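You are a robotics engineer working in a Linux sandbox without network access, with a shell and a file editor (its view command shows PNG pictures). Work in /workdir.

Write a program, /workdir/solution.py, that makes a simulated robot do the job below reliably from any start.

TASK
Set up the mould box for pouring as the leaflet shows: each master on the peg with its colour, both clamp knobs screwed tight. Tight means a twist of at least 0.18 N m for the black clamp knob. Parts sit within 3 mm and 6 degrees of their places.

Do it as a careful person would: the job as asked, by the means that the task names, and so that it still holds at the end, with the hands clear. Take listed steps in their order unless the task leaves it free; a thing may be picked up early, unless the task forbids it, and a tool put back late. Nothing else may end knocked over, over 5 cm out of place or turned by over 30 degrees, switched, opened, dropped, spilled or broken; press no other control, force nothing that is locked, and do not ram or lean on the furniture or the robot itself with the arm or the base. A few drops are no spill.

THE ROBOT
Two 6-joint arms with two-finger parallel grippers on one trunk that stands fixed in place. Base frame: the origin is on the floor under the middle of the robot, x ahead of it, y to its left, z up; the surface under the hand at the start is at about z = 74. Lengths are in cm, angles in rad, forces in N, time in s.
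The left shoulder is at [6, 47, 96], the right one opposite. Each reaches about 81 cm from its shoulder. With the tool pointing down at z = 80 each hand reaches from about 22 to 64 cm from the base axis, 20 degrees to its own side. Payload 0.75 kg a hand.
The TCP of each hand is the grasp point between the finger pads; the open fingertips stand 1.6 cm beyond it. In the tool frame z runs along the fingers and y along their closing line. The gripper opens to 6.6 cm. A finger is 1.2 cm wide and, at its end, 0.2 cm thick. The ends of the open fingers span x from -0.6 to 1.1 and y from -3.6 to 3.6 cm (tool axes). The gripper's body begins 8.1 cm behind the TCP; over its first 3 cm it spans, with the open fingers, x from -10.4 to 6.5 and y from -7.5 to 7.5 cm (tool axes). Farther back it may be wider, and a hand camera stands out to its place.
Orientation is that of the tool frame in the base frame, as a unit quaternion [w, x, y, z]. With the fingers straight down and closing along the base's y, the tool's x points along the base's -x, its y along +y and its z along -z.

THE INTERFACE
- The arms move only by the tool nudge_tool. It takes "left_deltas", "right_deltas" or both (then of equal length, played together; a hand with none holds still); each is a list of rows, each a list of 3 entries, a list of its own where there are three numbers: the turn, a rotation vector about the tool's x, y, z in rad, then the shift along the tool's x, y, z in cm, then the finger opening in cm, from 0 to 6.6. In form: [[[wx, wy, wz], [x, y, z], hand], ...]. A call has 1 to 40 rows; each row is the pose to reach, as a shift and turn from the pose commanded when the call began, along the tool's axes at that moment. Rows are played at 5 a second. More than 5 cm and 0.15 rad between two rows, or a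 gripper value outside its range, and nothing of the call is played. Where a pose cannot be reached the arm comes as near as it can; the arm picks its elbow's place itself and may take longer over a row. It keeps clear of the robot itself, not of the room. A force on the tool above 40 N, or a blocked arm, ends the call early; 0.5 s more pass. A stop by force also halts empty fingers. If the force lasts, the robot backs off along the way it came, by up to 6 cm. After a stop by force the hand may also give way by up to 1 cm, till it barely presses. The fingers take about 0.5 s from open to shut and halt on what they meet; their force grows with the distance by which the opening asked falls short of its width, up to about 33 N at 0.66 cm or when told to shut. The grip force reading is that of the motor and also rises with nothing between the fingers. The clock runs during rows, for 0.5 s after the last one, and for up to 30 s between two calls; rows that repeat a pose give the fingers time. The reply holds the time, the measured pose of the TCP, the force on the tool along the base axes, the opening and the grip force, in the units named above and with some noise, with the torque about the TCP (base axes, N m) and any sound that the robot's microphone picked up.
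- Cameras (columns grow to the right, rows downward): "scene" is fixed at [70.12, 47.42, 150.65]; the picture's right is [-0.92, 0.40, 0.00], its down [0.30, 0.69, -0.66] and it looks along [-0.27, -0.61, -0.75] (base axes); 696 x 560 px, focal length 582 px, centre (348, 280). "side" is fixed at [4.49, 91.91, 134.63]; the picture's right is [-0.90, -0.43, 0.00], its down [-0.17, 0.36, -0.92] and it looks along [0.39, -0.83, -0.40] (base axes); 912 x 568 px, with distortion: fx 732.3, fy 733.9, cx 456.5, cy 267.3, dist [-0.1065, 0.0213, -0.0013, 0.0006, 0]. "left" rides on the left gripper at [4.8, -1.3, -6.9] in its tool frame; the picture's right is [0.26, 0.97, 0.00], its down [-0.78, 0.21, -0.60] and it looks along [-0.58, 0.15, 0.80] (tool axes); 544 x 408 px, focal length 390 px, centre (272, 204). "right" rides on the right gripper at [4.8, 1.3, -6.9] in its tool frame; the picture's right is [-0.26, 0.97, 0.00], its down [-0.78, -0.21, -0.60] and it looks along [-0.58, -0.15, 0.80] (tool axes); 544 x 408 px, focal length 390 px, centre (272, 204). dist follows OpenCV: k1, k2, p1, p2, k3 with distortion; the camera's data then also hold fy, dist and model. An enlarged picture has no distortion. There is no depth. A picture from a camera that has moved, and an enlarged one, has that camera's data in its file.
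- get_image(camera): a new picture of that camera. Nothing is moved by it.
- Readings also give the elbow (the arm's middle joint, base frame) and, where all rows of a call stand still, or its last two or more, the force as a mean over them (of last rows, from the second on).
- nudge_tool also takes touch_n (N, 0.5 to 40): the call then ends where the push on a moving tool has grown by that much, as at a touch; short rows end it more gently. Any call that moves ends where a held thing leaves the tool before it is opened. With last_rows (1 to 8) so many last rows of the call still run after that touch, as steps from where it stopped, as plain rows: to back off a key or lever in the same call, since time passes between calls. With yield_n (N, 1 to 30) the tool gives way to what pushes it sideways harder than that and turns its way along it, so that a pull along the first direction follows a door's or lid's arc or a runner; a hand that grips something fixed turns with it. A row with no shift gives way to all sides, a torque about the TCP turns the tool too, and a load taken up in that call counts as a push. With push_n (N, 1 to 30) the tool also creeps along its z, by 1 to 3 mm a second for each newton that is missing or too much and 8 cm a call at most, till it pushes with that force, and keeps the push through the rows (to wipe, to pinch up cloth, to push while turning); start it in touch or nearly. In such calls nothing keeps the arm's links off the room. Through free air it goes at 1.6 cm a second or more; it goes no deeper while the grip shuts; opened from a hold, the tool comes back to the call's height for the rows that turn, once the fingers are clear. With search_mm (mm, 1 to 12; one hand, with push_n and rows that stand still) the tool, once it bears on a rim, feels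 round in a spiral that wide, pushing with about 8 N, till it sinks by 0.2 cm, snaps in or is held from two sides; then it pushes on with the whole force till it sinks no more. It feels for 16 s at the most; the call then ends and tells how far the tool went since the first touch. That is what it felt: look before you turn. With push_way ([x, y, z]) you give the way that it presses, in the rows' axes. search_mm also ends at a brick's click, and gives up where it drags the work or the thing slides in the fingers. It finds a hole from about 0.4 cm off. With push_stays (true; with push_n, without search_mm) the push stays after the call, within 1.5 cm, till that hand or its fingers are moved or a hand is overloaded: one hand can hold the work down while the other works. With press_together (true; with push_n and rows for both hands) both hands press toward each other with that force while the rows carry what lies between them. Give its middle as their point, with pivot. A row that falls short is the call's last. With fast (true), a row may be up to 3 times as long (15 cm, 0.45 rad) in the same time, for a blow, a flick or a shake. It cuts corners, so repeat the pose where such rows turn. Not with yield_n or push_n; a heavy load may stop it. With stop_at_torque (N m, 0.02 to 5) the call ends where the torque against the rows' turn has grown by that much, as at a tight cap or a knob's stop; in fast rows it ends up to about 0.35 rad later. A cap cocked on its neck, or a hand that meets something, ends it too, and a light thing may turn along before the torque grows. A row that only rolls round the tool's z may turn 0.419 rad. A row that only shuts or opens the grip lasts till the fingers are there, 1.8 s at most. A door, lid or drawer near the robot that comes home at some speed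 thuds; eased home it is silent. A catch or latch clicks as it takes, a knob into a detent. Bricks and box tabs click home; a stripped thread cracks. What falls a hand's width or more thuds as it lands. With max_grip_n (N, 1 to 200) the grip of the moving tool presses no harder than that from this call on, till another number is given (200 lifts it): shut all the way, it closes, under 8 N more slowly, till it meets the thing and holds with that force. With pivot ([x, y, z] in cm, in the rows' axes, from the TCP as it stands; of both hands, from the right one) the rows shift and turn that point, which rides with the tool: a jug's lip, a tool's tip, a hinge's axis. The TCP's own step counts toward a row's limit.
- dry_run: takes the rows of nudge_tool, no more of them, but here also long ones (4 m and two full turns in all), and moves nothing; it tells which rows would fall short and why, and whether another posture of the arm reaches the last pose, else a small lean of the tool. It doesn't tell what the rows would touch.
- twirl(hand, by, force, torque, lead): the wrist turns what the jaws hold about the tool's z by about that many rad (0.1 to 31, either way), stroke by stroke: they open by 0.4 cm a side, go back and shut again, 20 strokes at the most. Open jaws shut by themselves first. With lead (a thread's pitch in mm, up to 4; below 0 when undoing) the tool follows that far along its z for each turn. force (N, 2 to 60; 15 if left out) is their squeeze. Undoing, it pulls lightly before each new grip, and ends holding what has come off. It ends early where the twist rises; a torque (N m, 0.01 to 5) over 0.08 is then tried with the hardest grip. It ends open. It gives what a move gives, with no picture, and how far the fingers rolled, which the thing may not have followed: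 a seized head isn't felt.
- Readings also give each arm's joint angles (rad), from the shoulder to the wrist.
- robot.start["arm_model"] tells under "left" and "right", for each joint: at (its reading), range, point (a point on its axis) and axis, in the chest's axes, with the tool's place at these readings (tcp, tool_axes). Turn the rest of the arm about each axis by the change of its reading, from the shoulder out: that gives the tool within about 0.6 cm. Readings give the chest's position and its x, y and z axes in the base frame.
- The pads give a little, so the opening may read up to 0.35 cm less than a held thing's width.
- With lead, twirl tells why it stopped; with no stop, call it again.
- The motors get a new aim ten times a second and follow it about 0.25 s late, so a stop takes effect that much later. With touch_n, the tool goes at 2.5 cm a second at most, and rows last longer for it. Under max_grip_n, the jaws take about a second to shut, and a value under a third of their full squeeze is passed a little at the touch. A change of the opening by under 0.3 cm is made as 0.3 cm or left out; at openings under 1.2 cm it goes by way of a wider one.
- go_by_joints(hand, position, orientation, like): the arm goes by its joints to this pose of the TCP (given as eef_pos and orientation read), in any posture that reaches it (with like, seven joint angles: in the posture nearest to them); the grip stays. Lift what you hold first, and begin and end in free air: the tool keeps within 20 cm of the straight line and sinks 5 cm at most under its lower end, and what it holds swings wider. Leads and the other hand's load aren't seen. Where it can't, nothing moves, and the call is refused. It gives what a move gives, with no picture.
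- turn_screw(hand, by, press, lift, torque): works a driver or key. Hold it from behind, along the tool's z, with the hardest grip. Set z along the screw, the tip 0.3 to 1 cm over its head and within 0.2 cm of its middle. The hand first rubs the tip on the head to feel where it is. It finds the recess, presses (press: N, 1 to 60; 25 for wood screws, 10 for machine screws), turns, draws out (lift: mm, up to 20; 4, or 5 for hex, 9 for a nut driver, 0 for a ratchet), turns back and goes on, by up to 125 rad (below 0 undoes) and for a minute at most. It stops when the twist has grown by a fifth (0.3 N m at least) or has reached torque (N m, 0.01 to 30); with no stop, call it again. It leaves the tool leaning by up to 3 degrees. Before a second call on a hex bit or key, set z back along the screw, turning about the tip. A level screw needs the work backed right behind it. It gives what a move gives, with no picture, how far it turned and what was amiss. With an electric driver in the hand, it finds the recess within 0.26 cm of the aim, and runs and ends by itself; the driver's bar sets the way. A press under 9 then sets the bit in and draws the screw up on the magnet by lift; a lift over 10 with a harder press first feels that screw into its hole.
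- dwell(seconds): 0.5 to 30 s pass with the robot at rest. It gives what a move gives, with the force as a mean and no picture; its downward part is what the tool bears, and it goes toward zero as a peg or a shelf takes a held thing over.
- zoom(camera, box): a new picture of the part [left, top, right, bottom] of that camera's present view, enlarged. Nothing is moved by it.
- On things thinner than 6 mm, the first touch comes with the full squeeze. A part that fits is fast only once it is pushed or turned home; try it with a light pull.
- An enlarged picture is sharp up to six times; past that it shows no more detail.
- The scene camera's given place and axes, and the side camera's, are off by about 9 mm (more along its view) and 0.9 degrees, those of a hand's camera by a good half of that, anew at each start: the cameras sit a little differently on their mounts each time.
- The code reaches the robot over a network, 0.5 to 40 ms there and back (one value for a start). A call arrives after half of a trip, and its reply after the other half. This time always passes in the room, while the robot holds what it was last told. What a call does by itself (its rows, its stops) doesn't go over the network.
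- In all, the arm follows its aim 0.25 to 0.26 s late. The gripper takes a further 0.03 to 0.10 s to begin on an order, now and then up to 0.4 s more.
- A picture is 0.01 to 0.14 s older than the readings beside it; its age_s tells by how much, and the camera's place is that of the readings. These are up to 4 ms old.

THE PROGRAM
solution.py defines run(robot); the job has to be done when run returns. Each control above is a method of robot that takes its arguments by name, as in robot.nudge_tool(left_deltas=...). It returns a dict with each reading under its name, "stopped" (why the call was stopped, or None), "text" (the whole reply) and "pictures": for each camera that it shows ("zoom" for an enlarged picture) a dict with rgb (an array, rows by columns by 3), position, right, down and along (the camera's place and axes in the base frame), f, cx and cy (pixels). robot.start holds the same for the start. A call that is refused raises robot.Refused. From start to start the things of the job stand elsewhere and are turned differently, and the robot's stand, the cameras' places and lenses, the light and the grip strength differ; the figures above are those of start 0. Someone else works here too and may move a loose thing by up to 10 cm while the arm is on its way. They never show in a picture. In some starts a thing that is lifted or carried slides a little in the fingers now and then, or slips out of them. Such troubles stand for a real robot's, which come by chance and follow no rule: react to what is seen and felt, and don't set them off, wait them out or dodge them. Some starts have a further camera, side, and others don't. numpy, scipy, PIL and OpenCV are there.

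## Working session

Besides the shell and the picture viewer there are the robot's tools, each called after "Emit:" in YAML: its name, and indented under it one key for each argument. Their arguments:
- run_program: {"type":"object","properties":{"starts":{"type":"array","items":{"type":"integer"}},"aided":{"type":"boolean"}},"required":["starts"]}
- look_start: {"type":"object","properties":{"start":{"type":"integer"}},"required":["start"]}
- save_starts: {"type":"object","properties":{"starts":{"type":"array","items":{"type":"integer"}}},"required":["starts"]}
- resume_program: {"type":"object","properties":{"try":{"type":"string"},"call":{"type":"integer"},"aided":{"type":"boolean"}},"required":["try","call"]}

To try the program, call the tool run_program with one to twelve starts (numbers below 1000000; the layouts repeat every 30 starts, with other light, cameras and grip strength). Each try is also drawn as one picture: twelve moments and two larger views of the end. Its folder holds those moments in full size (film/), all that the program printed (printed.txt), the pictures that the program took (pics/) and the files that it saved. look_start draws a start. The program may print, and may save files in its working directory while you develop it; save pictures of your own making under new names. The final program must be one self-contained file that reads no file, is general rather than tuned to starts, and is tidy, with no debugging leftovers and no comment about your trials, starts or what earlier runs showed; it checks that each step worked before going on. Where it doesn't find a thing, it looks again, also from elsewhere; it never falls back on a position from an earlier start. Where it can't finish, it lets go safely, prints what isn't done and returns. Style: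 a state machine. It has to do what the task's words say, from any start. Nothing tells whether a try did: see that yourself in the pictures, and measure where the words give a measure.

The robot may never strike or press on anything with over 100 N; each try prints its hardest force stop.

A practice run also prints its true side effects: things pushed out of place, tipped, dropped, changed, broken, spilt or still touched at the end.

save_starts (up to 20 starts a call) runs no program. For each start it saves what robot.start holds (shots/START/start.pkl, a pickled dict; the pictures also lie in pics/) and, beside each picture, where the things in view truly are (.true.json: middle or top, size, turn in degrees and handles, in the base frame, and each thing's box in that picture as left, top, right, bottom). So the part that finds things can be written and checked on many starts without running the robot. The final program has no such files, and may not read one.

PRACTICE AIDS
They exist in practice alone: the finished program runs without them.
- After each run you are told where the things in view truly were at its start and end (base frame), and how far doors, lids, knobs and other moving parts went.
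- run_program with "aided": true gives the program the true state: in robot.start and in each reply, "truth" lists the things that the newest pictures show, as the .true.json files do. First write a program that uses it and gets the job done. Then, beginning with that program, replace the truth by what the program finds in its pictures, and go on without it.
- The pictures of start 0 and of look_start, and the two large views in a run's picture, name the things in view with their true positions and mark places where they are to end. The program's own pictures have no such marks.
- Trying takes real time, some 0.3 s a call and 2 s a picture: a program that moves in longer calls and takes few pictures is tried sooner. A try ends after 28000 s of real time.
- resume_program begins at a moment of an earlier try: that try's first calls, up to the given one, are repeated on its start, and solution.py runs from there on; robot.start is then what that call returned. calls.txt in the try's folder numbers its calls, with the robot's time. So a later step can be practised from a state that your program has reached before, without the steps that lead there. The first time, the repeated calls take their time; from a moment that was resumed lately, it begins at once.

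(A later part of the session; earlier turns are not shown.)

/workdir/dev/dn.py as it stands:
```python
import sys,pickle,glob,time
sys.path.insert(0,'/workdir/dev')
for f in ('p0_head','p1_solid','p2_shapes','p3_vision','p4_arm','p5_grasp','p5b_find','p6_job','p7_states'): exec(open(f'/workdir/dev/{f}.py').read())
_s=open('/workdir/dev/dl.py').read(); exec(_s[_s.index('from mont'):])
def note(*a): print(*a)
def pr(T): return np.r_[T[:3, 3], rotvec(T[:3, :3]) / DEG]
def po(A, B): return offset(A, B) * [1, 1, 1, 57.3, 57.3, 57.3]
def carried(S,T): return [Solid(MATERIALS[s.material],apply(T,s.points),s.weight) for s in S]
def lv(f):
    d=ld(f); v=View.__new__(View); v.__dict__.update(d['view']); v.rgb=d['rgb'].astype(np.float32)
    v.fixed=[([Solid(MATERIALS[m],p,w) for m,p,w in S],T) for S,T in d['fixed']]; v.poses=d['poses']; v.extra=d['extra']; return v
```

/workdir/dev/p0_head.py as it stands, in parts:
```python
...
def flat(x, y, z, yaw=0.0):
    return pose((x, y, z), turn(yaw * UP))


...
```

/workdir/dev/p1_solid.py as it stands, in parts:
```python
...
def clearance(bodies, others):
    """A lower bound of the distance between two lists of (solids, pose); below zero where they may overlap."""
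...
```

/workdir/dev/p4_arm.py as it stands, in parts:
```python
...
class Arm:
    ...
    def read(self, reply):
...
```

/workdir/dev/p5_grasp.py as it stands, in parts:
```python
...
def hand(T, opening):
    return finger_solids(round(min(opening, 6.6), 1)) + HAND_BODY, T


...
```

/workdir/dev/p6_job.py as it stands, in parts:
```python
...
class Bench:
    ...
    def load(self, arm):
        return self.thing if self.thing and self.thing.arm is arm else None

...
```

```bash
cd /workdir; W=175 ./l 034_start64 286 307 'trim'; W=175 ./l 034_start64 454 456 'trim';  ./v 034_start64 3 440 73 74 75 76 77 78
```

```text
 286.3 == carry call 221 cpu 49 v72
 286.3 seat [0. -3.83 0. 0. 0. 180.] 0.0
 286.3 watch [0.36 0.33 0.24 0.21 0.18 0.16 0.16 0.14]
 292.3 base 0.927 433 [0.05 0.13 -0.18 0.26 -0.36 -0.01]
 292.3 == insert call 225 cpu 50 v73
 293.7 base 0.868 645 [0.06 0.12 -0.22 0.27 -0.44 0.01]
 293.7 near base 0.83 186 [-0.04 -0.23 0.24 -0.03 -0.1 -0.]
 293.7 measure long wall [0.99 0.97] [-0.36 0.15 0.04 1.05 2.87 0.21]
 293.7 SEEN [0.37 0.48 6.31 3.29 -0.02 0.13] depth [-1.87 -1.88] true [0.29 0.12 6.4 -0. -0. -180.]
 297.5 PECK long wall 0 [0. 0.] [-0.1 -0.11 4.97 -0.51 0.21 0.18] -> [0.03 -0.05 4.33 -0.13 -0.25 0.2] [-0.5, 2.9, 9.1]
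 297.5 base 0.928 658 [0.02 0.21 -0.31 -0.04 0.15 0.05]
 297.5 near base 0.75 200 [0. -0.21 0.35 -0.09 -0.03 -0.08]
 297.5 measure long wall [0.97 0.96] [-0.02 -0.03 -0.03 0.76 0.87 -0.51]
 297.5 SEEN [-0.02 -0. 4.26 0.8 -0.95 -0.29] depth [0.27 0.1] true [-0.04 -0.26 4.4 -0. -0. -180.]
 299.3 base 0.876 647 [-0.02 0.21 -0.37 0.07 0.11 0.09]
 299.3 near base 0.735 200 [0.01 -0.2 0.33 -0.07 -0. 0.03]
 299.3 measure long wall [1. 0.95] [0.01 0. 0.01 -0.3 -0.02 -0.22]
 299.3 SEEN [0.01 0.24 5.74 -0.06 -0.14 -0.28] depth [-1.28 -1.31] true [-0.01 0.05 5.8 -0. -0. -180.]
 305.1 PECK long wall 1 [-0. 0.] [-0.12 -0.11 4.87 -0.57 0.16 -0.23] -> [0.02 0.09 4.26 -0.01 -0.36 -0.57] [-1.7, 3.6, 9.2]
 305.1 base 0.933 661 [-0.04 0.17 -0.43 -0.03 0.06 0.01]
 305.1 near base 0.816 221 [0.01 -0.17 0.43 -0.05 0.04 -0.19]
 305.1 measure long wall [0.96 0.94] [-0. 0.04 -0.02 0.51 0.08 0.15]
 305.1 SEEN [0.04 0.07 4.24 0.11 -0.95 -0.23] depth [0.29 0.11] true [-0.06 -0.16 4.4 -0. -0. -180.]
 306.9 base 0.888 656 [-0.02 0.16 -0.45 0.06 0.02 0.17]
 306.9 near base 0.764 193 [0.05 -0.19 0.44 -0. -0.04 -0.07]
 306.9 measure long wall [0.98 0.96] [-0.02 -0. 0.01 -0.29 0.27 -0.03]
 306.9 SEEN [0.15 0.05 5.77 0.19 0.13 0.] depth [-1.34 -1.32] true [0.15 -0.22 5.8 -0. -0. -179.]
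 454.3 base 0.913 597 [0.03 0.06 -0.41 -0.02 0.13 -0.15]
 454.3 near base 0.775 246 [-0.01 -0.05 0.38 0.04 -0.01 0.15]
 454.3 measure long wall [1. 0.95] [-0. 0.01 0.04 0.04 0.01 0.03]
 454.3 SEEN [0.06 0.01 5.72 -0.25 -0.72 -0.08] depth [-1.21 -1.35] true [0.32 0.31 5.2 -0. -0. -180.]
```

View /workdir/pics/a.png

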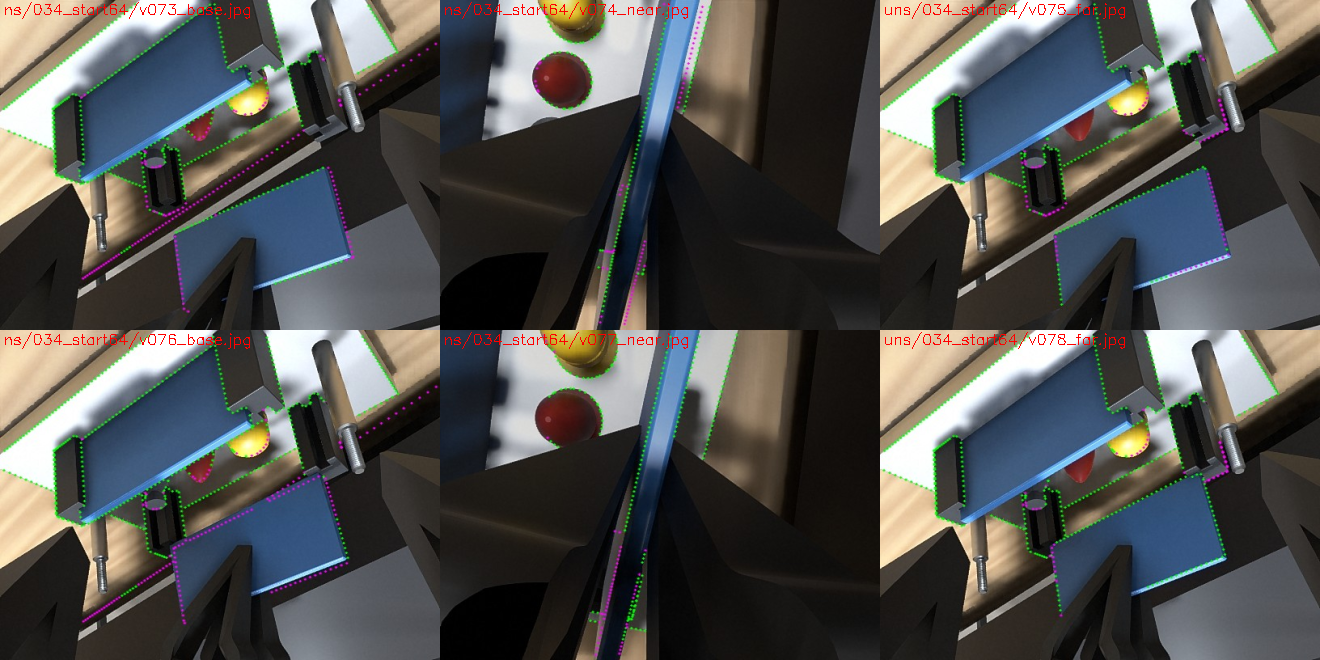

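```bash
cd /workdir; f() { grep -E "SETBACK|plan |PECK|SEEN|CHECK|home" runs/034_start$1/log.txt | awk -v a=$2 -v b=$3 '$1>=a && $1<=b' | sed 's/  */ /g;s/\[ /[/g;s/ \]/]/g;s/depth \[[^]]*\]//;s/-0\. -0\. -1[78][09]\.//;s/\(PECK [a-z ]* [0-9]\).*->/\1/' | cut -c1-120; }; grep SETBACK runs/034_start65/log.txt | cut -c1-70 | head -6; f 65 380 620 | head -42; echo; grep SETBACK runs/034_start69/log.txt | cut -c1-70
```

```text
  33.3 SETBACK stopped in row 12 (right hand): the held thing left the
  55.5 SETBACK stopped in row 13 (left hand): the held thing left the 
 340.7 SETBACK no grasp on the grey master
 397.8 SETBACK missed the grey master
 609.7 SETBACK the long wall does not go in
1426.9 SETBACK the cup is not to be seen
 385.2 plan grey master right tip [0. 0.07 0.61] way [0. 0.21 -0.98] lean 0.0 47.982
 397.8 SETBACK missed the grey master
 405.2 plan grey master right tip [-0.04 0.06 0.61] way [-0.1 0.18 -0.98] lean 0.0 51.401
 435.3 plan grey master left tip [0. 0. 0.6] way [0. 0. -1.] lean 0.0 49.535
 457.7 SEEN [0.24 0.4 2.47 0.31 -0.12 -0.05]  true [0.17 0.44 2.4 -0. -0. -90.]
 462.1 PECK grey master 0 [-0.01 -0.04 0.36 -0.09 0.11 0.53] [0.2, -0.7, 3.4]
 462.1 SEEN [-0.07 0. 0.35 -0.58 0.07 0.23]  true [-0.14 0.05 0.3 0. 0. -89.]
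 463.5 home [-0.03 0.01 0.02 -0.08 0.14 0.08] [0.1, -0.1, 10.8]
 466.7 CHECK grey master [0.01 0.02 0.06 0.04 -0.09 0.] [0.06 0.06] true [-0.14 0.05 0. 0. 0. -88.]
 466.7 plan yellow master left tip [0. 0. 1.05] way [0. 0. -1.] lean 0.0 46.573
 491.1 SEEN [0.51 0.15 2.05 0.32 -0.79 0.03]  true [0.51 0.16 1.9 0. 0. -89.]
 494.0 PECK yellow master 0 [-0.02 -0. 0.28 0.39 0.07 -0.35] [0.9, -1.4, 1.8]
 494.0 SEEN [0.05 -0.01 0.32 0.34 0.29 -0.41]  true [-0.02 0.08 0.2 0. 0. -90.]
 495.4 home [0.11 -0.07 0.08 0.11 0.16 0.03] [-0.7, 2.1, 14.1]
 498.7 CHECK yellow master [0.02 -0.02 0.09 0.03 -0.03 -0.] [0.09 0.09] true [0.03 -0.01 0. 0. 0. -89.]
 498.7 plan red master left tip [0. 0. 0.6] way [0. 0. -1.] lean 0.0 44.205
 520.6 SEEN [0.33 -0.02 2.3 -0.04 0.59 0.72]  true [0.28 0. 2.2 0. 0. -90.]
 530.2 PECK red master 0 [-0.13 0.03 0.35 0.77 0.28 -1.17] [1.4, -0.9, 5.1]
 530.2 SEEN [0.37 -0.13 0.53 -6.68 -21.1 -1.64]  true [-0.35 0.21 0. -0. -0. -93.]
 536.3 home [0.07 0.03 0.12 0.41 -0.18 -0.2] [-1.6, 3.0, 4.4]
 539.5 CHECK red master [-0.05 0.04 0.13 0.04 -0.07 0.] [0.13 0.13] true [-0.07 0.07 0. -0. -0. -92.]
 539.5 plan long wall left tip [0. 0. 3.] way [0. 0. -1.] lean 0.0 56.827
 546.4 plan long wall left tip [0. 0. 3.] way [0. 0. -1.] lean 0.0 56.61
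 551.4 plan long wall left tip [0. 0. 3.] way [0. 0. -1.] lean 0.0 57.303
 569.9 SEEN [0.15 -0.15 6.57 -1.19 1.1 0.13]  true [-1.2 -0.08 6.4 ]
 578.3 PECK long wall 0 [-0.25 0.11 4.4 0.3 0.46 -0.37] [-0.3, 1.6, 6.2]
 578.3 SEEN [-0.03 0.1 4.35 -0.12 0.67 -0.23]  true [-1.63 0.06 4.2 ]
 581.2 SEEN [0.1 -0.02 5.77 0.03 0.69 -0.01]  true [-1.77 -0.08 6. ]
 589.6 PECK long wall 1 [-0.03 0.05 4.34 0.39 -0.56 0.05] [-2.9, 5.5, 5.8]
 589.6 SEEN [0.05 -0.02 4.32 -0.09 0.09 0.55]  true [-1.91 -0.08 4.3 ]
 592.2 SEEN [-0.06 0.19 5.76 -0.71 -0.37 -0.1]  true [-2.12 0.13 6. ]
 600.2 PECK long wall 2 [0.24 -0.07 4.13 -0.12 0.14 -0.01] [-0.2, 1.7, 5.4]
 600.2 SEEN [0.3 -0.17 4.14 0.38 0.86 -0.39]  true [-1.77 -0.22 4.2 ]
 602.2 SEEN [0.21 -0.03 5.85 0.47 0.15 -0.31]  true [-1.77 -0.08 5.9 ]
 609.7 PECK long wall 3 [-0.1 0.14 4.22 0.02 0.11 0.06] [-1.4, 3.3, 4.6]
 609.7 SEEN [-0.08 0.15 4.19 -0.04 1.47 0.4]  true [-2.05 0.06 4.1 ]
 609.7 SETBACK the long wall does not go in

  43.2 SETBACK stopped in row 11 (right hand): the held thing left the
 406.1 SETBACK a pose is out of reach
 477.3 SETBACK the short wall does not go in
 551.0 SETBACK the short wall does not go in
 614.4 SETBACK the short wall does not go in
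```

```bash
cd /workdir; W=150 ./l 034_start65 539 700 'trim\|again\|search\| base [01]\|PECK' | grep -v "== \(bring\|resume\|recover\|next\|tick\)" | awk '$1<571 || $1>609' | head -52
```

```text
 539.5 == check call 308 cpu 121 v108
 539.5 measure red master [1.] [-0. 0.06 0.13 -0.02 -0.08 0.]
 539.5 CHECK red master [-0.05 0.04 0.13 0.04 -0.07 0.] [0.13 0.13] true [-0.07 0.07 0. -0. -0. -92.]
 539.5 == pick call 311 cpu 121 v111
 539.5 plan long wall left tip [0. 0. 3.] way [0. 0. -1.] lean 0.0 56.827
 545.1 see long wall 0.881 118 [-0.05 0.06 -0.18 -0.04 0.96 -0.09]
 546.4 see long wall 0.622 143 [-0.03 2.31 -0.11 0.01 0.12 -0.58]
 546.4 == survey call 316 cpu 122 v113
 546.4 == pick call 316 cpu 122 v113
 546.4 plan long wall left tip [0. 0. 3.] way [0. 0. -1.] lean 0.0 56.61
 549.7 see long wall 0.858 106 [0.05 -2.38 0.04 -0.03 -0.27 0.58]
 551.4 see long wall 0.965 142 [0.56 0.89 -0.22 0.24 -6.07 -0.2]
 551.4 == survey call 321 cpu 123 v115
 551.4 == pick call 321 cpu 123 v115
 551.4 plan long wall left tip [0. 0. 3.] way [0. 0. -1.] lean 0.0 57.303
 553.9 see long wall 0.784 111 [-0.25 -0.88 0.17 -0.06 -0.28 0.15]
 555.3 see long wall 0.943 140 [0.5 1.2 -0.19 0.2 -5.73 -0.11]
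 558.5 at grasp [0.1 -0.08 -0.07 0.08 0.31 -0.06] width 0.39
 561.1 == carry call 331 cpu 123 v117
 561.1 seat [0. 3.83 0. 0. 0. 0.] 0.0
 561.1 watch [0.15 0.15 0.2 0.25 0.32 0.27]
 568.5 == insert call 335 cpu 124 v118
 569.9 measure long wall [0.65 0.56] [-0.08 0.2 0.35 0.24 -0.97 -0.12]
 569.9 slid? [0.65 0.64] [0.47 -0.43 -0. -0.03 -0.62 -0.15]
 569.9 SEEN [0.15 -0.15 6.57 -1.19 1.1 0.13] depth [-2.23 -2.03] true [-1.2 -0.08 6.4 -0. -0. -180.]
 609.7 measure long wall [0.69 0.51] [-0.02 -0.02 0.02 -1. -0.83 0.28]
 609.7 slid? [0.7 0.57] [0.53 -0.53 0.03 -0.45 -0.33 -0.24]
 609.7 SEEN [-0.08 0.15 4.19 -0.04 1.47 0.4] depth [0.11 0.39] true [-2.05 0.06 4.1 -0. -0. -179.]
 609.7 SETBACK the long wall does not go in
 621.9 == carry call 394 cpu 140 v142
 621.9 seat [0. 3.83 0. 0. 0. 0.] 0.0
 621.9 watch [0.15 0.19 0.16 0.2 0.26 0.41 0.28]
 629.2 == insert call 397 cpu 140 v143
 630.4 measure long wall [0.69 0.57] [-0.13 0.09 0.02 -0.35 -0.33 -0.11]
 630.4 slid? [0.68 0.69] [0.53 -0.29 -0.23 0.14 -0.05 -0.02]
 630.4 SEEN [0.09 0.05 5.59 0.05 -0.18 -0.46] depth [-1.13 -1.17] true [-1.98 -0.01 5.3 -0. -0. -180.]
 637.2 measure long wall [0.73 0.44] [-0.07 -0.05 0.09 -0.71 0.34 1.48]
 637.2 slid? [0.76 0.53] [0.39 -0.38 -0.03 -5.62 -5.46 -1.33]
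 637.2 SEEN [0.38 0.08 3.81 -0.13 -0.36 1.36] depth [0.66 0.6] true [-1.91 -0.08 3.2 -0. -0. -180.]
 637.2 == seat_part call 410 cpu 144 v149
 640.8 home [0.26 0.09 1.36 -0.19 -0.33 0.55] [-7.6, 12.7, 22.7]
 644.1 == check call 414 cpu 144 v149
 644.1 measure long wall [0.83 0.07] [0.28 0.27 0.17 1.56 -2.62 2.77]
 644.1 slid? [0.93 0.06] [-0.03 0.02 0.11 -4.34 -5.41 -0.33]
 644.1 CHECK long wall [-0.01 -0.38 0.17 -2.98 0.78 2.73] [0.25 0.1] true [-1.77 -0.08 0. -0. -0. -180.]
 644.1 == pick call 417 cpu 145 v152
 644.1 plan long wall left tip [0. 0. 3.] way [0. 0. -1.] lean -7.5 58.471
 651.3 see long wall 0.866 119 [0.07 -0.13 -0.16 -0.1 1.07 -0.25]
 652.7 see long wall 0.747 154 [-0.06 0.14 -0.1 -0.05 0.36 -0.3]
 656.1 at grasp [0.2 -0.02 -0.09 -0.02 -0.15 -0.22] width 0.42
 658.7 == carry call 427 cpu 146 v154
 658.7 seat [0. -3.83 0. 0. 0. 180.] 0.0
```

```bash
cd /workdir; ./v 034_start65 4 340 111 112 114 116 119 120 150 151
```

```text
(no output)
```

View /workdir/pics/a.png

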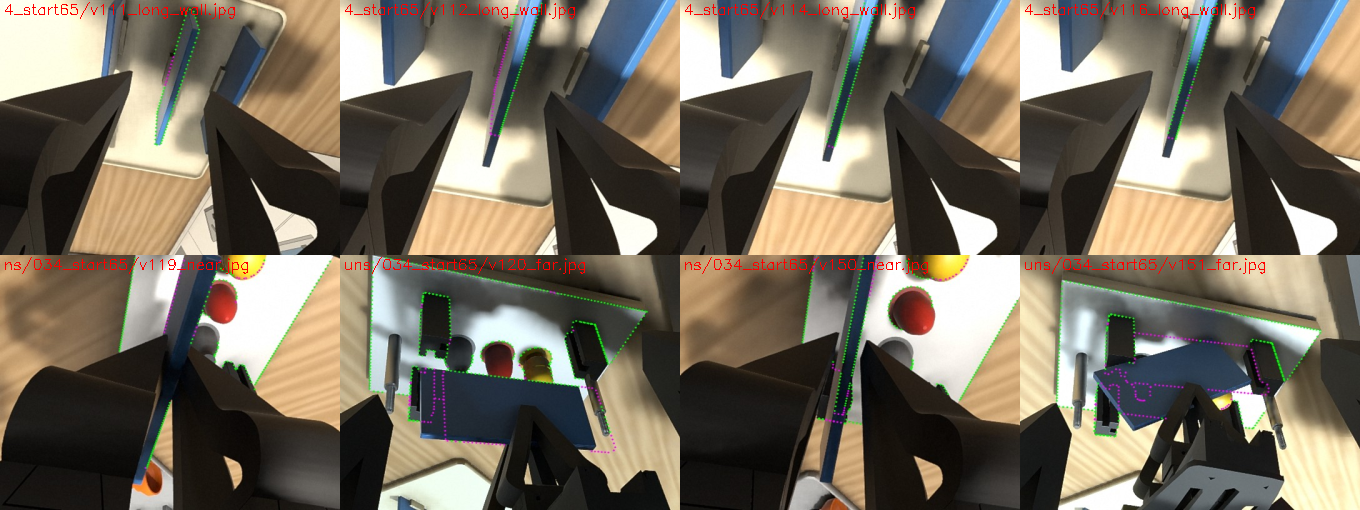

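```bash
cd /workdir; W=150 ./l 034_start69 400 690 'trim\|again\|search\| base [01]\|PECK\|==\|watch' | awk '$1<445 || $1>612' | head -44
```

```text
 406.1 measure short wall [0.65 0.93] [-0.02 -0.03 0.03 -0.57 0.07 -0.]
 406.1 slid? [0.99 0.86] [0.43 -0.53 0.27 -7.21 -4.96 -0.]
 406.1 SEEN [-0.37 -0.42 3.89 -5.91 6.7 -0.19] depth [0.19 0.91] true [0.05 0.04 3.6 -0. -0. -180.]
 406.1 SETBACK a pose is out of reach
 418.8 seat [6.04 0. 0. -0. -0. -90.] 1.0
 428.6 measure short wall [0.82 0.71] [0.02 0.02 -0.01 0.29 -0.45 -0.18]
 428.6 SEEN [-0.3 0.34 5.61 0.45 1.05 0.08] depth [-1.23 -1.12] true [-0.04 0.47 5.1 -0. -0. -180.]
 434.2 measure short wall [0.83 0.6] [-0. 0.03 0.04 0.44 -0.12 -0.03]
 434.2 slid? [0.91 0.84] [-0.03 -0.13 -0.56 -9.14 0.74 0.38]
 434.2 SEEN [0.18 -0.13 3.72 0.93 -8.52 0.13] depth [1.18 0.26] true [0.35 0.03 3.7 -0. -0. -180.]
 437.3 measure short wall [0.88 0.57] [-0.1 -0.12 -0.01 0.8 0.73 -0.65]
 437.3 slid? [0.79 0.74] [0.09 0.6 0.27 6.65 -1.51 0.06]
 437.3 SEEN [-0.13 -0.24 5.49 -1.31 0.88 -0.91] depth [-1.1 -1.01] true [0.33 0.13 5.7 -0. -0. -180.]
 614.4 measure short wall [0.91 0.66] [0.2 -0. -0.68 0.25 -0.95 0.18]
 614.4 slid? [1. 0.58] [-0.06 -0.01 -0.04 -0.15 0.7 0.1]
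 614.4 SEEN [0.13 0.35 4.48 1.48 0.03 0.2] depth [-0.04 -0.03] true [0.17 0.41 4.4 -0. -0. -179.]
 614.4 SETBACK the short wall does not go in
 626.5 seat [6.04 0. 0. -0. -0. -90.] 0.5
 636.6 measure short wall [1. 0.87] [0.03 0.32 -0.38 -0.02 -0.64 0.27]
 636.6 SEEN [-0.24 0.31 5.87 0.99 0.13 0.54] depth [-1.43 -1.42] true [0.17 0.41 6.1 -0. -0. -179.]
 640.8 measure short wall [0.97 0.62] [0.01 0.05 0.27 0.71 0.18 0.15]
 640.8 slid? [0.94 0.88] [0.02 -0.02 -0.39 -2.83 -0.54 0.46]
 640.8 SEEN [0.11 -0.04 3.93 0.3 -2.56 0.88] depth [0.65 0.37] true [0.52 0.17 4.3 -0. -0. -179.]
 644.5 home [-0.02 0.79 0.72 0.75 -0.71 1.28] [0.1, 3.2, 1.0]
 647.9 measure short wall [0.01 0.06] [0. 0. 0. 0. 0. 0.]
 647.9 slid? [0.04 0.7] [0.28 0.21 -1.15 0.08 0.17 0.26]
 647.9 CHECK short wall [-0.27 0.23 -1.15 -0.18 0.05 0.26] [-1.15 -1.15] true [0.55 1.09 0. -0. -0. -175.]
 647.9 plan short wall left tip [0. 0. 3.7] way [0. 0. -1.] lean 0.0 57.554
 657.5 see short wall 0.988 80 [0.11 -0.21 0.02 0.02 -4.22 1.29]
 658.9 see short wall 0.821 117 [-0.09 -0.09 -0.19 0.15 -3.17 0.09]
 661.7 at grasp [-0.11 0.1 -0.26 0.19 0.25 0.04] width 0.38
 664.1 seat [-6.04 0. 0. 0. 0. 90.] 1.5
 671.5 measure short wall [0.94 0.99] [0.02 0.13 0.25 0.12 0.16 -0.2]
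 671.5 SEEN [-0. 0.24 6.48 -0.59 0.78 -0.49] depth [-2.08 -1.99] true [0.01 0.17 6.4 -0. -0. -180.]
 684.5 measure short wall [0.72 0.98] [-0.03 0.01 0. 0.14 0.21 0.07]
 684.5 SEEN [-0.39 -0.16 4.36 -0.05 1.2 0.8] depth [0.02 0.15] true [-0.32 -0.2 4.3 -0. -0. -179.]
 687.4 measure short wall [0.88 0.99] [0.01 0. -0. 0.05 -0.07 -0.]
 687.4 SEEN [0.15 -0.05 5.7 -0.13 -0.04 0.11] depth [-1.26 -1.26] true [0.07 -0.12 5.7 -0. -0. -180.]
```

```bash
cd /workdir; t=$(grep "not on its rod" runs/034_start66/log.txt | awk '{print $1}'); W=150 ./l 034_start66 $(python3 -c "print($t-50,$t+110)") 'trim\|again\|search\| base [01]\|==\|watch' | head -44
```

```text
 649.4 trace 4 3 2 3 2 5 2 6 2
 650.4 wrung 0.06 rod [0.64 -0.23 2.45] w 2.75 twist 0.01 roll -0.068 turned 23.315 true [0.3 149.] [30.6 -0.1 136.]
 667.9 STOPPED nudge_tool stopped in row 29 (right hand): the torque grew by the amount asked; the commanded pose is now the measured one
 667.9 turned rod [0.47 0.22 2.42] w 2.75 twist -0.081 roll 0.647 turned 26.798 true [0.2 -55.] [30.4 -0.2 137.]
 676.7 trace 3 16 41
 677.6 wrung 0.41 rod [0.39 -0.2 2.02] w 2.75 twist 0.012 roll -1.09 turned 26.798 true [0.2 -56.] [30.4 -0.1 137.]
 683.8 trace 54
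 684.8 wrung 0.54 rod [0.51 0.05 2.55] w 2.88 twist 0.421 roll -0.942 turned 26.798 true [0.2 -55.] [30.5 0.1 135.]
 690.4 SETBACK the knob is not on its rod
 705.1 FOUND knob [52.87 18.6 74.51 0.02 0.04 44.29] true (([-28.87, -14.3 , 7.09]), [2.9, 2.9, 1.6])
 705.1 plan knob right tip [0. 0. 0.35] way [0. 0. -1.] lean 0.0 45.279
 711.3 see knob 0.895 57 [-0.05 0.53 0.37 -0.02 -0.07 2.13]
 713.0 see knob 0.851 101 [0.14 0.15 -0.06 0.08 -0.02 1.02]
 717.1 at grasp [0.49 -0.06 0.37 0.02 -1.01 0.02] width 2.77
 719.6 in hand 2.77 0.897 97 [0.25 -0.16 -0.04 -0.13 -0.2 -2.84]
 719.6 seat [8.45 0. 6. 0. 0. 60.] 0.0
 732.1 seat [8.45 0. 6. -0. -0. -120.] 0.0
 748.3 measure knob [0.59 0.46] [-0.04 -0.03 0.06 0.1 -0.08 -11.49]
 748.3 slid? [0.65 0.55] [0.05 0.03 -0.25 -2.82 3.09 1.21]
 748.3 SEEN [0.2 0.03 2.52 -0.71 0.37 -12.15] depth [-1.12 -1.12] true [0.06 -0.05 0.2 0. 0. -4.]
 758.8 PECK knob 0 [-0. -0.] [0.09 0.16 2.16 0.29 -0.44 0.03] -> [0.26 0.08 1.98 0.29 -0.44 -0.28] [-1.6, -3.7, 16.3]
 758.8 measure knob [0.61 0.52] [0.12 0.12 -0.28 -0.05 -0.06 -0.37]
 758.8 slid? [0.61 0.55] [0.01 0. -0.01 -0.01 -0.03 0.05]
 758.8 SEEN [0.32 0.1 1.77 0.57 -0.68 -0.38] depth [-0.37 -0.37] true [0.06 -0.05 0.2 0. 0. -4.]
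 762.7 measure knob [0.72 0.39] [-0.1 -0.09 0.25 0. -0.03 0.11]
 762.7 slid? [0.71 0.39] [-0.03 -0.05 0.03 -2.63 1.7 0.16]
 762.7 SEEN [-0.43 -0.32 2.28 -1.34 0.94 0.15] depth [-0.88 -0.88] true [0.06 -0.05 0.2 0. 0. -4.]
 772.4 PECK knob 1 [0. -0.] [0.09 0.16 2.03 0.03 -0.66 0.23] -> [0.05 0.09 1.89 -0.13 -0.46 0.23] [-0.2, -4.1, 12.6]
 772.4 measure knob [0.61 0.57] [0.07 -0.03 -0.18 -0.01 0.03 -0.56]
 772.4 slid? [0.6 0.58] [-0. -0. 0.01 -0.02 0.01 -0.49]
 772.4 SEEN [0.04 0.12 1.76 -0.36 -0.55 -0.27] depth [-0.36 -0.36] true [0.06 -0.05 0.2 0. 0. -4.]
 776.4 measure knob [0.71 0.46] [-0.08 0.01 0.21 -0. -0.03 0.42]
 776.4 slid? [0.73 0.44] [0.03 0.03 -0.08 -0.02 -0.03 0.01]
 776.4 SEEN [-0.31 -0.09 2.45 -0.64 0.52 0.67] depth [-1.05 -1.05] true [0.06 -0.05 0.2 0. 0. -4.]
 784.6 PECK knob 2 [-0.02 0.07] [0.15 0.28 2.28 0.56 -0.76 -0.14] -> [0.17 0.3 1.88 0.56 -0.76 -0.13] [-1.4, -4.0, 10.0]
 784.6 measure knob [0.6 0.53] [0.07 0.05 -0.15 -0. -0.04 0.08]
 784.6 slid? [0.57 0.55] [-0. -0.02 0. 0.05 0.07 -0.35]
 784.6 SEEN [0.27 0.36 1.75 0.71 -0.92 0.14] depth [-0.35 -0.35] true [0.06 -0.05 0.2 0. 0. -4.]
 788.8 measure knob [0.71 0.61] [0.04 0.04 -0.08 -0.05 -0.1 -0.19]
 788.8 slid? [0.72 0.63] [-0. -0. 0.01 -0.03 -0.01 0.14]
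 788.8 SEEN [0.06 -0.14 2.63 -0.33 0.28 -0.24] depth [-1.23 -1.23] true [0.06 -0.05 0.2 0. 0. -4.]
 796.3 PECK knob 3 [-0.03 -0.06] [0.07 0.02 1.99 0.1 -0.68 -0.07] -> [0.05 -0.03 1.77 -0.03 -0.59 -0.07] [-3.9, -5.5, 12.0]
 796.3 measure knob [0.66 0.46] [-0.1 -0.08 0.2 -0.02 -0. 0.24]
 796.3 slid? [0.66 0.54] [0.32 0.19 -0.36 4.61 -2.87 -0.15]
```

```bash
cd /workdir; W=150 ./l 034_start66 545 700 'trim\|again\|search\|==\|watch\|measure' | head -60 | cut -c1-140
```

```text
 554.0 turned rod [0.67 -0.11 2.47] w 2.77 twist 0.018 roll 2.754 turned 11.175 true [0.4 -27.] [30.4 -0.5 138.]
 558.4 base 0.887 675 [0.2 -0.31 -0.42 0.13 0.14 0.13]
 558.4 near base 0.644 355 [-0.28 0.38 0.41 -0.04 -0.12 0.07]
 572.6 turned rod [0.4 0.27 2.33] w 2.83 twist 0.041 roll 0.713 turned 14.715 true [0.4 133.] [30.4 -0.5 138.]
 576.0 base 0.889 667 [0.27 -0.35 -0.44 0.01 0.24 -0.18]
 576.0 near base 0.715 393 [-0.28 0.29 0.45 0.22 -0.64 0.11]
 585.8 turned rod [0.8 -0.17 2.41] w 2.75 twist -0.069 roll -1.919 turned 16.715 true [0.4 98.] [30.4 -0.5 138.]
 588.0 base 0.895 681 [0.25 -0.29 -0.45 -0.31 0.6 0.05]
 588.0 near base 0.614 240 [-0.32 0.23 0.32 0.2 -0.26 -0.03]
 596.6 turned rod [0.25 -0.16 2.44] w 2.83 twist -0.062 roll -2.395 turned 18.715 true [0.3 69.] [30.4 -0.5 138.]
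 598.7 base 0.895 671 [0.33 -0.23 -0.34 -0.1 0.29 0.02]
 598.7 near base 0.727 312 [-0.26 0.33 0.45 0.28 -0.55 0.25]
 616.5 turned rod [0.84 -0.01 2.42] w 2.75 twist -0.02 roll 1.747 turned 23.315 true [0.3 179.] [30.4 -0.5 138.]
 619.7 base 0.897 633 [0.24 -0.32 -0.44 -0.34 0.53 -0.21]
 619.7 near base 0.735 651 [0.1 0.55 0.43 0.37 -0.43 0.31]
 627.2 trace 6 31 42
 628.2 wrung 0.42 rod [0.17 -0.16 2.1] w 2.77 twist -0.021 roll -1.101 turned 23.315 true [0.3 178.] [30.4 -0.4 138.]
 630.2 base 0.881 645 [-0.11 -0.49 -0.43 -0.35 0.43 -0.56]
 630.2 near base 0.807 448 [0.19 0.52 0.32 0.24 -0.06 -0.01]
 634.9 trace 48
 635.9 wrung 0.48 rod [0.33 0.09 2.08] w 2.96 twist 0.29 roll -0.914 turned 23.315 true [0.3 178.] [30.5 -0.2 137.]
 637.7 base 0.884 689 [-0.07 -0.32 -0.32 -0.31 0.07 -1.36]
 637.7 near base 0.644 351 [0.24 0.39 0.38 -0.2 0.21 -0.16]
 649.4 trace 4 3 2 3 2 5 2 6 2
 650.4 wrung 0.06 rod [0.64 -0.23 2.45] w 2.75 twist 0.01 roll -0.068 turned 23.315 true [0.3 149.] [30.6 -0.1 136.]
 653.4 base 0.899 693 [-0.22 -0.26 -0.38 0.33 -0.21 -0.28]
 653.4 near base 0.687 382 [-0.25 0.29 0.42 0.33 -0.76 0.3]
 667.9 turned rod [0.47 0.22 2.42] w 2.75 twist -0.081 roll 0.647 turned 26.798 true [0.2 -55.] [30.4 -0.2 137.]
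 670.5 base 0.898 629 [0.1 -0.4 -0.42 -0.44 0.78 0.73]
 670.5 near base 0.751 573 [0.13 0.55 0.44 0.17 -0.37 0.43]
 676.7 trace 3 16 41
 677.6 wrung 0.41 rod [0.39 -0.2 2.02] w 2.75 twist 0.012 roll -1.09 turned 26.798 true [0.2 -56.] [30.4 -0.1 137.]
 679.4 base 0.894 658 [-0.09 -0.47 -0.44 -0.11 0.41 -0.91]
 679.4 near base 0.849 424 [0.17 0.51 0.35 0.38 -0.23 -0.11]
 683.8 trace 54
 684.8 wrung 0.54 rod [0.51 0.05 2.55] w 2.88 twist 0.421 roll -0.942 turned 26.798 true [0.2 -55.] [30.5 0.1 135.]
 686.8 base 0.898 698 [-0.08 -0.28 -0.35 -0.41 0.21 -1.39]
 686.8 near base 0.821 339 [0.22 0.35 0.41 0. 0.11 -0.12]
 690.4 SETBACK the knob is not on its rod
```

```bash
cd /workdir; grep -E "== (tighten|screw|recover)|watch" runs/034_start66/log.txt | awk '$1>480 && $1<700' | cut -c1-90; awk '$2>620 && $2<692' runs/034_start66/calls.txt | awk '{printf "%s:%s:%s ", $1,$2,substr($4,1,3)}'; ls runs/034_start66/film
```

```text
 485.6 watch [0.12 0.13 0.22 0.15 0.22]
 512.0 == screw call 434 cpu 85 v142
 616.5 == tighten call 499 cpu 96 v148
 650.4 == screw call 545 cpu 101 v151
 667.9 == tighten call 555 cpu 102 v152
 690.4 == recover call 587 cpu 105 v155
504:622.4:nud 505:623.3:nud 506:624.0:nud 507:625.0:nud 508:625.7:nud 509:626.5:nud 510:627.2:nud 511:628.2:nud 512:628.2:get 513:628.3:get 514:629.2:nud 515:630.2:nud 516:630.2:zoo 517:630.3:get 518:631.6:nud 519:632.4:nud 520:633.2:nud 521:634.2:nud 522:634.9:nud 523:635.9:nud 524:635.9:get 525:636.0:get 526:636.9:nud 527:637.7:nud 528:637.7:zoo 529:637.8:get 530:640.2:nud 531:641.0:nud 532:641.8:nud 533:642.7:nud 534:643.4:nud 535:644.2:nud 536:644.9:nud 537:645.7:nud 538:646.4:nud 539:647.2:nud 540:647.9:nud 541:648.7:nud 542:649.4:nud 543:650.4:nud 544:650.4:get 545:650.5:get 546:651.4:nud 547:653.4:nud 548:653.4:zoo 549:653.5:get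 550:655.7:nud 551:656.4:nud 552:658.8:nud 553:667.9:nud 554:668.0:get 555:668.0:get 556:669.0:nud 557:670.5:nud 558:670.6:zoo 559:670.6:get 560:672.0:nud 561:672.7:nud 562:673.5:nud 563:674.4:nud 564:675.2:nud 565:675.9:nud 566:676.7:nud 567:677.6:nud 568:677.6:get 569:677.7:get 570:678.7:nud 571:679.4:nud 572:679.5:zoo 573:679.5:get 574:680.9:nud 575:681.6:nud 576:683.1:nud 577:683.8:nud 578:684.8:nud 579:684.8:get 580:684.9:get 581:685.8:nud 582:686.8:nud 583:686.8:zoo 584:686.9:get 585:688.3:nud 586:689.0:nud 587:690.4:nud 588:691.3:nud 00_0s.png
01_443s.png
02_668s.png
03_792s.png
04_894s.png
05_968s.png
06_1043s.png
07_1113s.png
08_1154s.png
09_1191s.png
10_1210s.png
11_1249s.png
```

```bash
cd /workdir; ls runs/034_start66/pics | grep -E "^(52[45]|57[9]|580|56[89])" ; cd runs/034_start66; python3 - <<'E'
import cv2,glob,numpy as np
fs=[sorted(glob.glob(f'pics/{n}_*.png')) for n in (524,579)]
print(fs)
ims=[cv2.resize(cv2.imread(f[0])[40:300,230:490],(480,480),interpolation=cv2.INTER_CUBIC) for f in fs if f]
ims+=[cv2.resize(cv2.imread(glob.glob(f'v{n}_base.jpg')[0]),(640,480)) for n in (154,)]
cv2.imwrite('/workdir/pics/a.png',np.hstack(ims))
E
```

```text
524_right.json
524_right.png
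[['pics/524_right.png'], []]
```

View /workdir/pics/a.png

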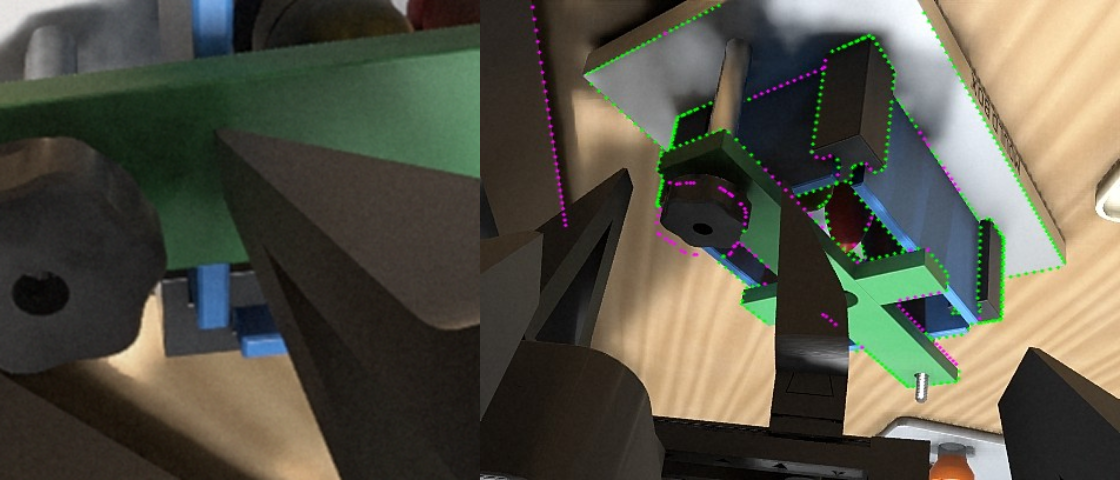

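```bash
cd /workdir/runs/034_start66; ls pics | grep scene | awk -F_ '$1>505 && $1<585' | tr '\n' ' '; python3 - <<'E'
exec(open('/workdir/dev/dn.py').read())
v=lv('/workdir/runs/034_start66/v154_base.pkl'); v=v[0] if isinstance(v,tuple) else v
W,A=v.fixed[0][1],v.fixed[1][1]
print(pr(W),pr(A))
for a in np.arange(0,6.3,.5): print(round(a,1),round(clearance([hand(A@flat(0,0,0,a),5.2)],[hand(W,6.6)]),1),end=' | ')
E
```

```text
508_scene.json 508_scene.png 509_scene.json 509_scene.png 519_scene.json 519_scene.png 520_scene.json 520_scene.png 527_scene.json 527_scene.png 528_scene.json 528_scene.png 541_scene.json 541_scene.png 542_scene.json 542_scene.png 553_scene.json 553_scene.png 554_scene.json 554_scene.png 573_scene.json 573_scene.png 574_scene.json 574_scene.png 583_scene.json 583_scene.png 584_scene.json 584_scene.png [ 26.57  19.16  93.6  110.82 107.62 -31.66] [  24.6     6.78   83.91 -139.08  113.82    0.14]
0.0 1.0 | 0.5 1.9 | 1.0 2.1 | 1.5 3.0 | 2.0 3.0 | 2.5 2.7 | 3.0 3.0 | 3.5 3.0 | 4.0 2.0 | 4.5 3.0 | 5.0 3.0 | 5.5 3.0 | 6.0 1.1 | 
```

```bash
cd /workdir/runs/034_start66; python3 - <<'E'
import cv2,numpy as np
ims=[cv2.resize(cv2.imread(f'pics/{n}_scene.png')[0:260,300:560],(600,600),interpolation=cv2.INTER_CUBIC) for n in (519,573)]
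cv2.imwrite('/workdir/pics/a.png',np.clip((np.hstack(ims)/255.)**.6*255,0,255).astype(np.uint8))
E
```

```text
(no output)
```

View /workdir/pics/a.png

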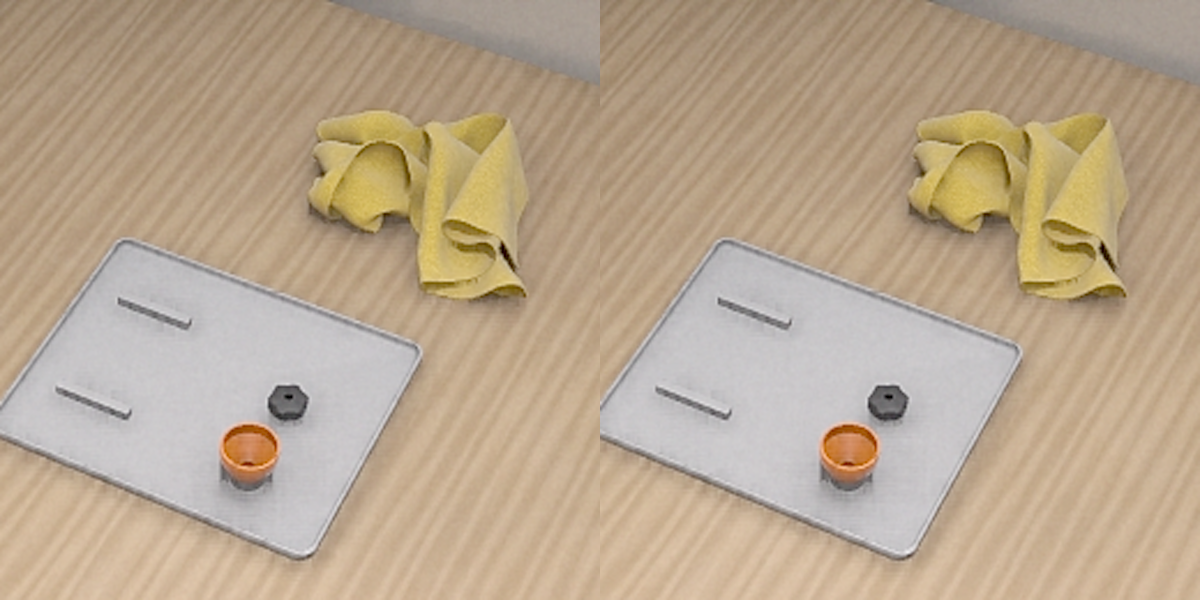

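```bash
cd /workdir/runs/034_start66; python3 - <<'E'
import cv2,numpy as np,json
c=json.load(open('pics/519_scene.json')); P=np.array([25,12,90.])-c['position']; z=P@c['along']; u=int(c['cx']+c['f']*(P@c['right'])/z); v=int(c['cy']+c['f']*(P@c['down'])/z); print(u,v)
ims=[cv2.resize(cv2.copyMakeBorder(cv2.imread(f'pics/{n}_scene.png'),140,140,140,140,0)[v:v+280,u:u+280],(500,500),interpolation=cv2.INTER_CUBIC) for n in (519,573)]
cv2.imwrite('/workdir/pics/a.png',np.clip((np.hstack(ims)/255.)**.6*255,0,255).astype(np.uint8))
E
```

```text
435 515
```

View /workdir/pics/a.png

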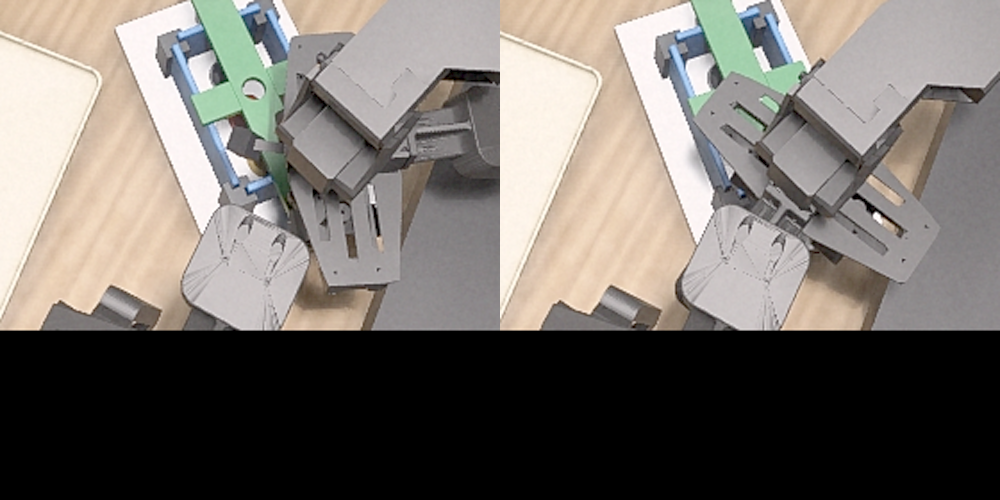

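```bash
cd /workdir; W=140 ./l 034_start65 150 440 'trim\|again\| base [01]\|==\|watch\|measure\|learn\|search [lsyrck]' | awk '$2!="search" || $NF=="True"' | uniq | head -36; W=140 ./l 034_start65 1380 1430 | grep -E "search|see|plan|FOUND" | head -8
```

```text
 158.6 handle width 1.89 [-0.01 -0.11 -0.06 -0.18 -0.03 -0.02]
 159.6 dragged [0.31 -0.36 -0.13 -0.81 -0.33 0.82] [5.4, -7.3, 0.0]
 165.6 plan grey master right tip [-0.04 0.06 0.61] way [-0.1 0.18 -0.98] lean 0.0 51.261
 170.7 see grey master 0.577 26 [-1.46 0.96 0.01 -0.09 0.03 0.]
 172.6 see grey master 0.286 49 [1.68 -0.13 0.02 -0.02 -0.18 -0.]
 178.0 search grey master [48.87 -20.39 74.36 -0.] 0.704 27 0.867 0.708 True
 178.0 FOUND grey master [48.87 -20.39 74.36 0.55 0.05 -0.] true (([-0.87, 41.21, -0.01]), [2.4, 2.4, 3.5])
 178.0 plan grey master right tip [0. 0.07 0.61] way [0. 0.21 -0.98] lean 0.0 48.036
 185.3 see grey master 0.476 21 [-0.3 2.99 -0.02 -0.01 0.02 0.]
 190.4 search grey master [35.94 -4.87 74.43 0.] 0.867 15 0.203 0.367 True
 190.4 search grey master [48.84 -20.36 74.38 -0.] 0.774 31 0.868 0.749 True
 190.4 FOUND grey master [48.84 -20.36 74.38 0.3 -0.06 -0.] true (([-0.84, 41.17, -0.03]), [2.4, 2.4, 3.5])
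 190.4 plan grey master right tip [0. 0.07 0.61] way [0. 0.21 -0.98] lean 0.0 48.028
 197.4 see grey master 0.476 21 [-0.28 2.96 -0.02 -0. 0.02 0.]
 202.2 search grey master [48.86 -20.37 74.32 -0.] 0.767 30 0.87 0.785 True
 202.2 FOUND grey master [48.86 -20.37 74.32 0.38 -0.17 -0.] true (([-0.85, 41.18, 0.03]), [2.4, 2.4, 3.5])
 202.2 plan grey master right tip [0. 0.07 0.61] way [0. 0.21 -0.98] lean 0.0 47.988
 209.2 see grey master 0.579 19 [-0.28 2.99 -0.02 -0. 0.02 0.]
 211.1 see grey master 0.381 21 [0.44 -1.97 -0.02 -0. -0. 0.]
 217.1 search grey master [48.89 -20.37 74.28 -0.] 0.758 33 0.832 0.734 True
 217.1 search grey master [48.98 -20.36 74.17 -0.] 0.739 23 0.829 0.738 True
 220.5 search grey master [48.53 -20.28 74.38 0.] 0.75 24 0.899 0.745 True
 220.5 FOUND grey master [48.53 -20.28 74.38 -0.03 -0.11 0.] true (([-0.53, 41.08, -0.03]), [2.4, 2.4, 3.5])
 220.5 plan grey master right tip [0. 0. 0.6] way [0. 0. -1.] lean 0.0 50.385
 226.7 see grey master 0.564 55 [1.43 0.34 -0.03 0.04 0.03 0.]
 228.4 see grey master 0.37 92 [-1.8 0.39 -0.03 0.01 -0.02 0.]
 233.3 search grey master [48.67 -20.32 74.39 0.] 0.724 29 0.866 0.83 True
 233.3 FOUND grey master [48.67 -20.32 74.39 0.34 -0.01 0.] true (([-0.67, 41.13, -0.04]), [2.4, 2.4, 3.5])
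 233.3 plan grey master right tip [0. 0. 0.6] way [0. 0. -1.] lean 0.0 50.437
 239.5 see grey master 0.547 53 [1.3 0.31 0.05 0. 0.07 0.]
 241.3 see grey master 0.423 97 [-0.01 0.15 0.21 -0.16 -0.16 0.]
 246.1 search grey master [48.75 -20.39 74.33 0.] 0.774 31 0.874 0.82 True
 246.1 FOUND grey master [48.75 -20.39 74.33 0.31 -0.19 0.] true (([-0.74, 41.2 , 0.02]), [2.4, 2.4, 3.5])
 246.1 plan grey master right tip [0. 0.07 0.61] way [0. 0.21 -0.98] lean 0.0 47.89
 253.3 see grey master 0.462 39 [0.93 0.51 -0.03 -0. -0.01 -0.]
 258.2 search grey master [48.86 -20.39 74.39 -0.] 0.767 30 0.875 0.741 True
1426.9 SETBACK the cup is not to be seen
```

```bash
cd /workdir; for s in 62 68; do t=$(grep "passed its limit" runs/034_start$s/log.txt | head -1| awk '{print $1}'); W=150 ./l 034_start$s $(python3 -c "print($t-22,$t+1)") 'trim\|again\|search\| base [01]\|watch' | tail -9; done; grep -h trace runs/033*/log.txt runs/034_start6[2789]/log.txt | awk '{printf "%s ", $3}'
```

```text
 25.2 dragged [-0. -0.47 -0.86 -1.29 0.01 -0.88] [2.1, -1.8, -2.7]
 32.8 learn right [0. 0. -0.18 0.01 0.27 -0.] chi 0.852
 32.8 == bring_base call 19 cpu 7 v4
 32.8 drag right [30.36 -14.19 -168.35] 11.876 tip [-5.9 -3.68 2.6] -0.98 by [-0.36 15.19 0.]
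 36.0 learn right [0. -0. -0.03 0.29 0.04 0.] chi 0.083
 39.3 handle width 1.89 [0.01 -0.03 -0.17 -0.08 0.05 -0.04]
 42.2 STOPPED nudge_tool stopped in row 12 (right hand): the force on the tool passed its limit at 40 N (the readings are from after the stop); the co
 42.2 SETBACK stopped in row 12 (right hand): the force on the tool passed its limit at 40 N (the readings are from after the stop); the commanded pos
 42.2 == recover call 25 cpu 8 v5
 134.6 FOUND grey master [53.02 20.1 74.56 0.35 0.14 0.] true (([-0.42, -0.49, -0.21]), [2.4, 2.4, 3.5])
 134.6 == next_step call 75 cpu 32 v23
 134.6 == pick call 75 cpu 32 v23
 134.6 plan grey master left tip [0. 0. 0.6] way [0. 0. -1.] lean 0.0 54.566
 139.6 see grey master 0.934 61 [0.15 0.04 -0.14 0.29 0.04 -0.]
 141.1 see grey master 0.792 106 [0.11 0.06 0.26 0.27 -0.41 0.]
 144.9 STOPPED nudge_tool stopped in row 2 (left hand): the force on the tool passed its limit at 41 N (the readings are from after the stop); the com
 144.9 SETBACK stopped in row 2 (left hand): the force on the tool passed its limit at 41 N (the readings are from after the stop); the commanded pose
 144.9 == recover call 82 cpu 34 v25
12 29 21 13 28 24 18 17 39 4 20 9 32 21 31 36 5 22 26 34 27 37 19 33 33 21 36 22 22 17 34 11 18 36 19 5 25 21 29 18 16 12 37 9 31 42 11 38 30 14 35 23 
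```

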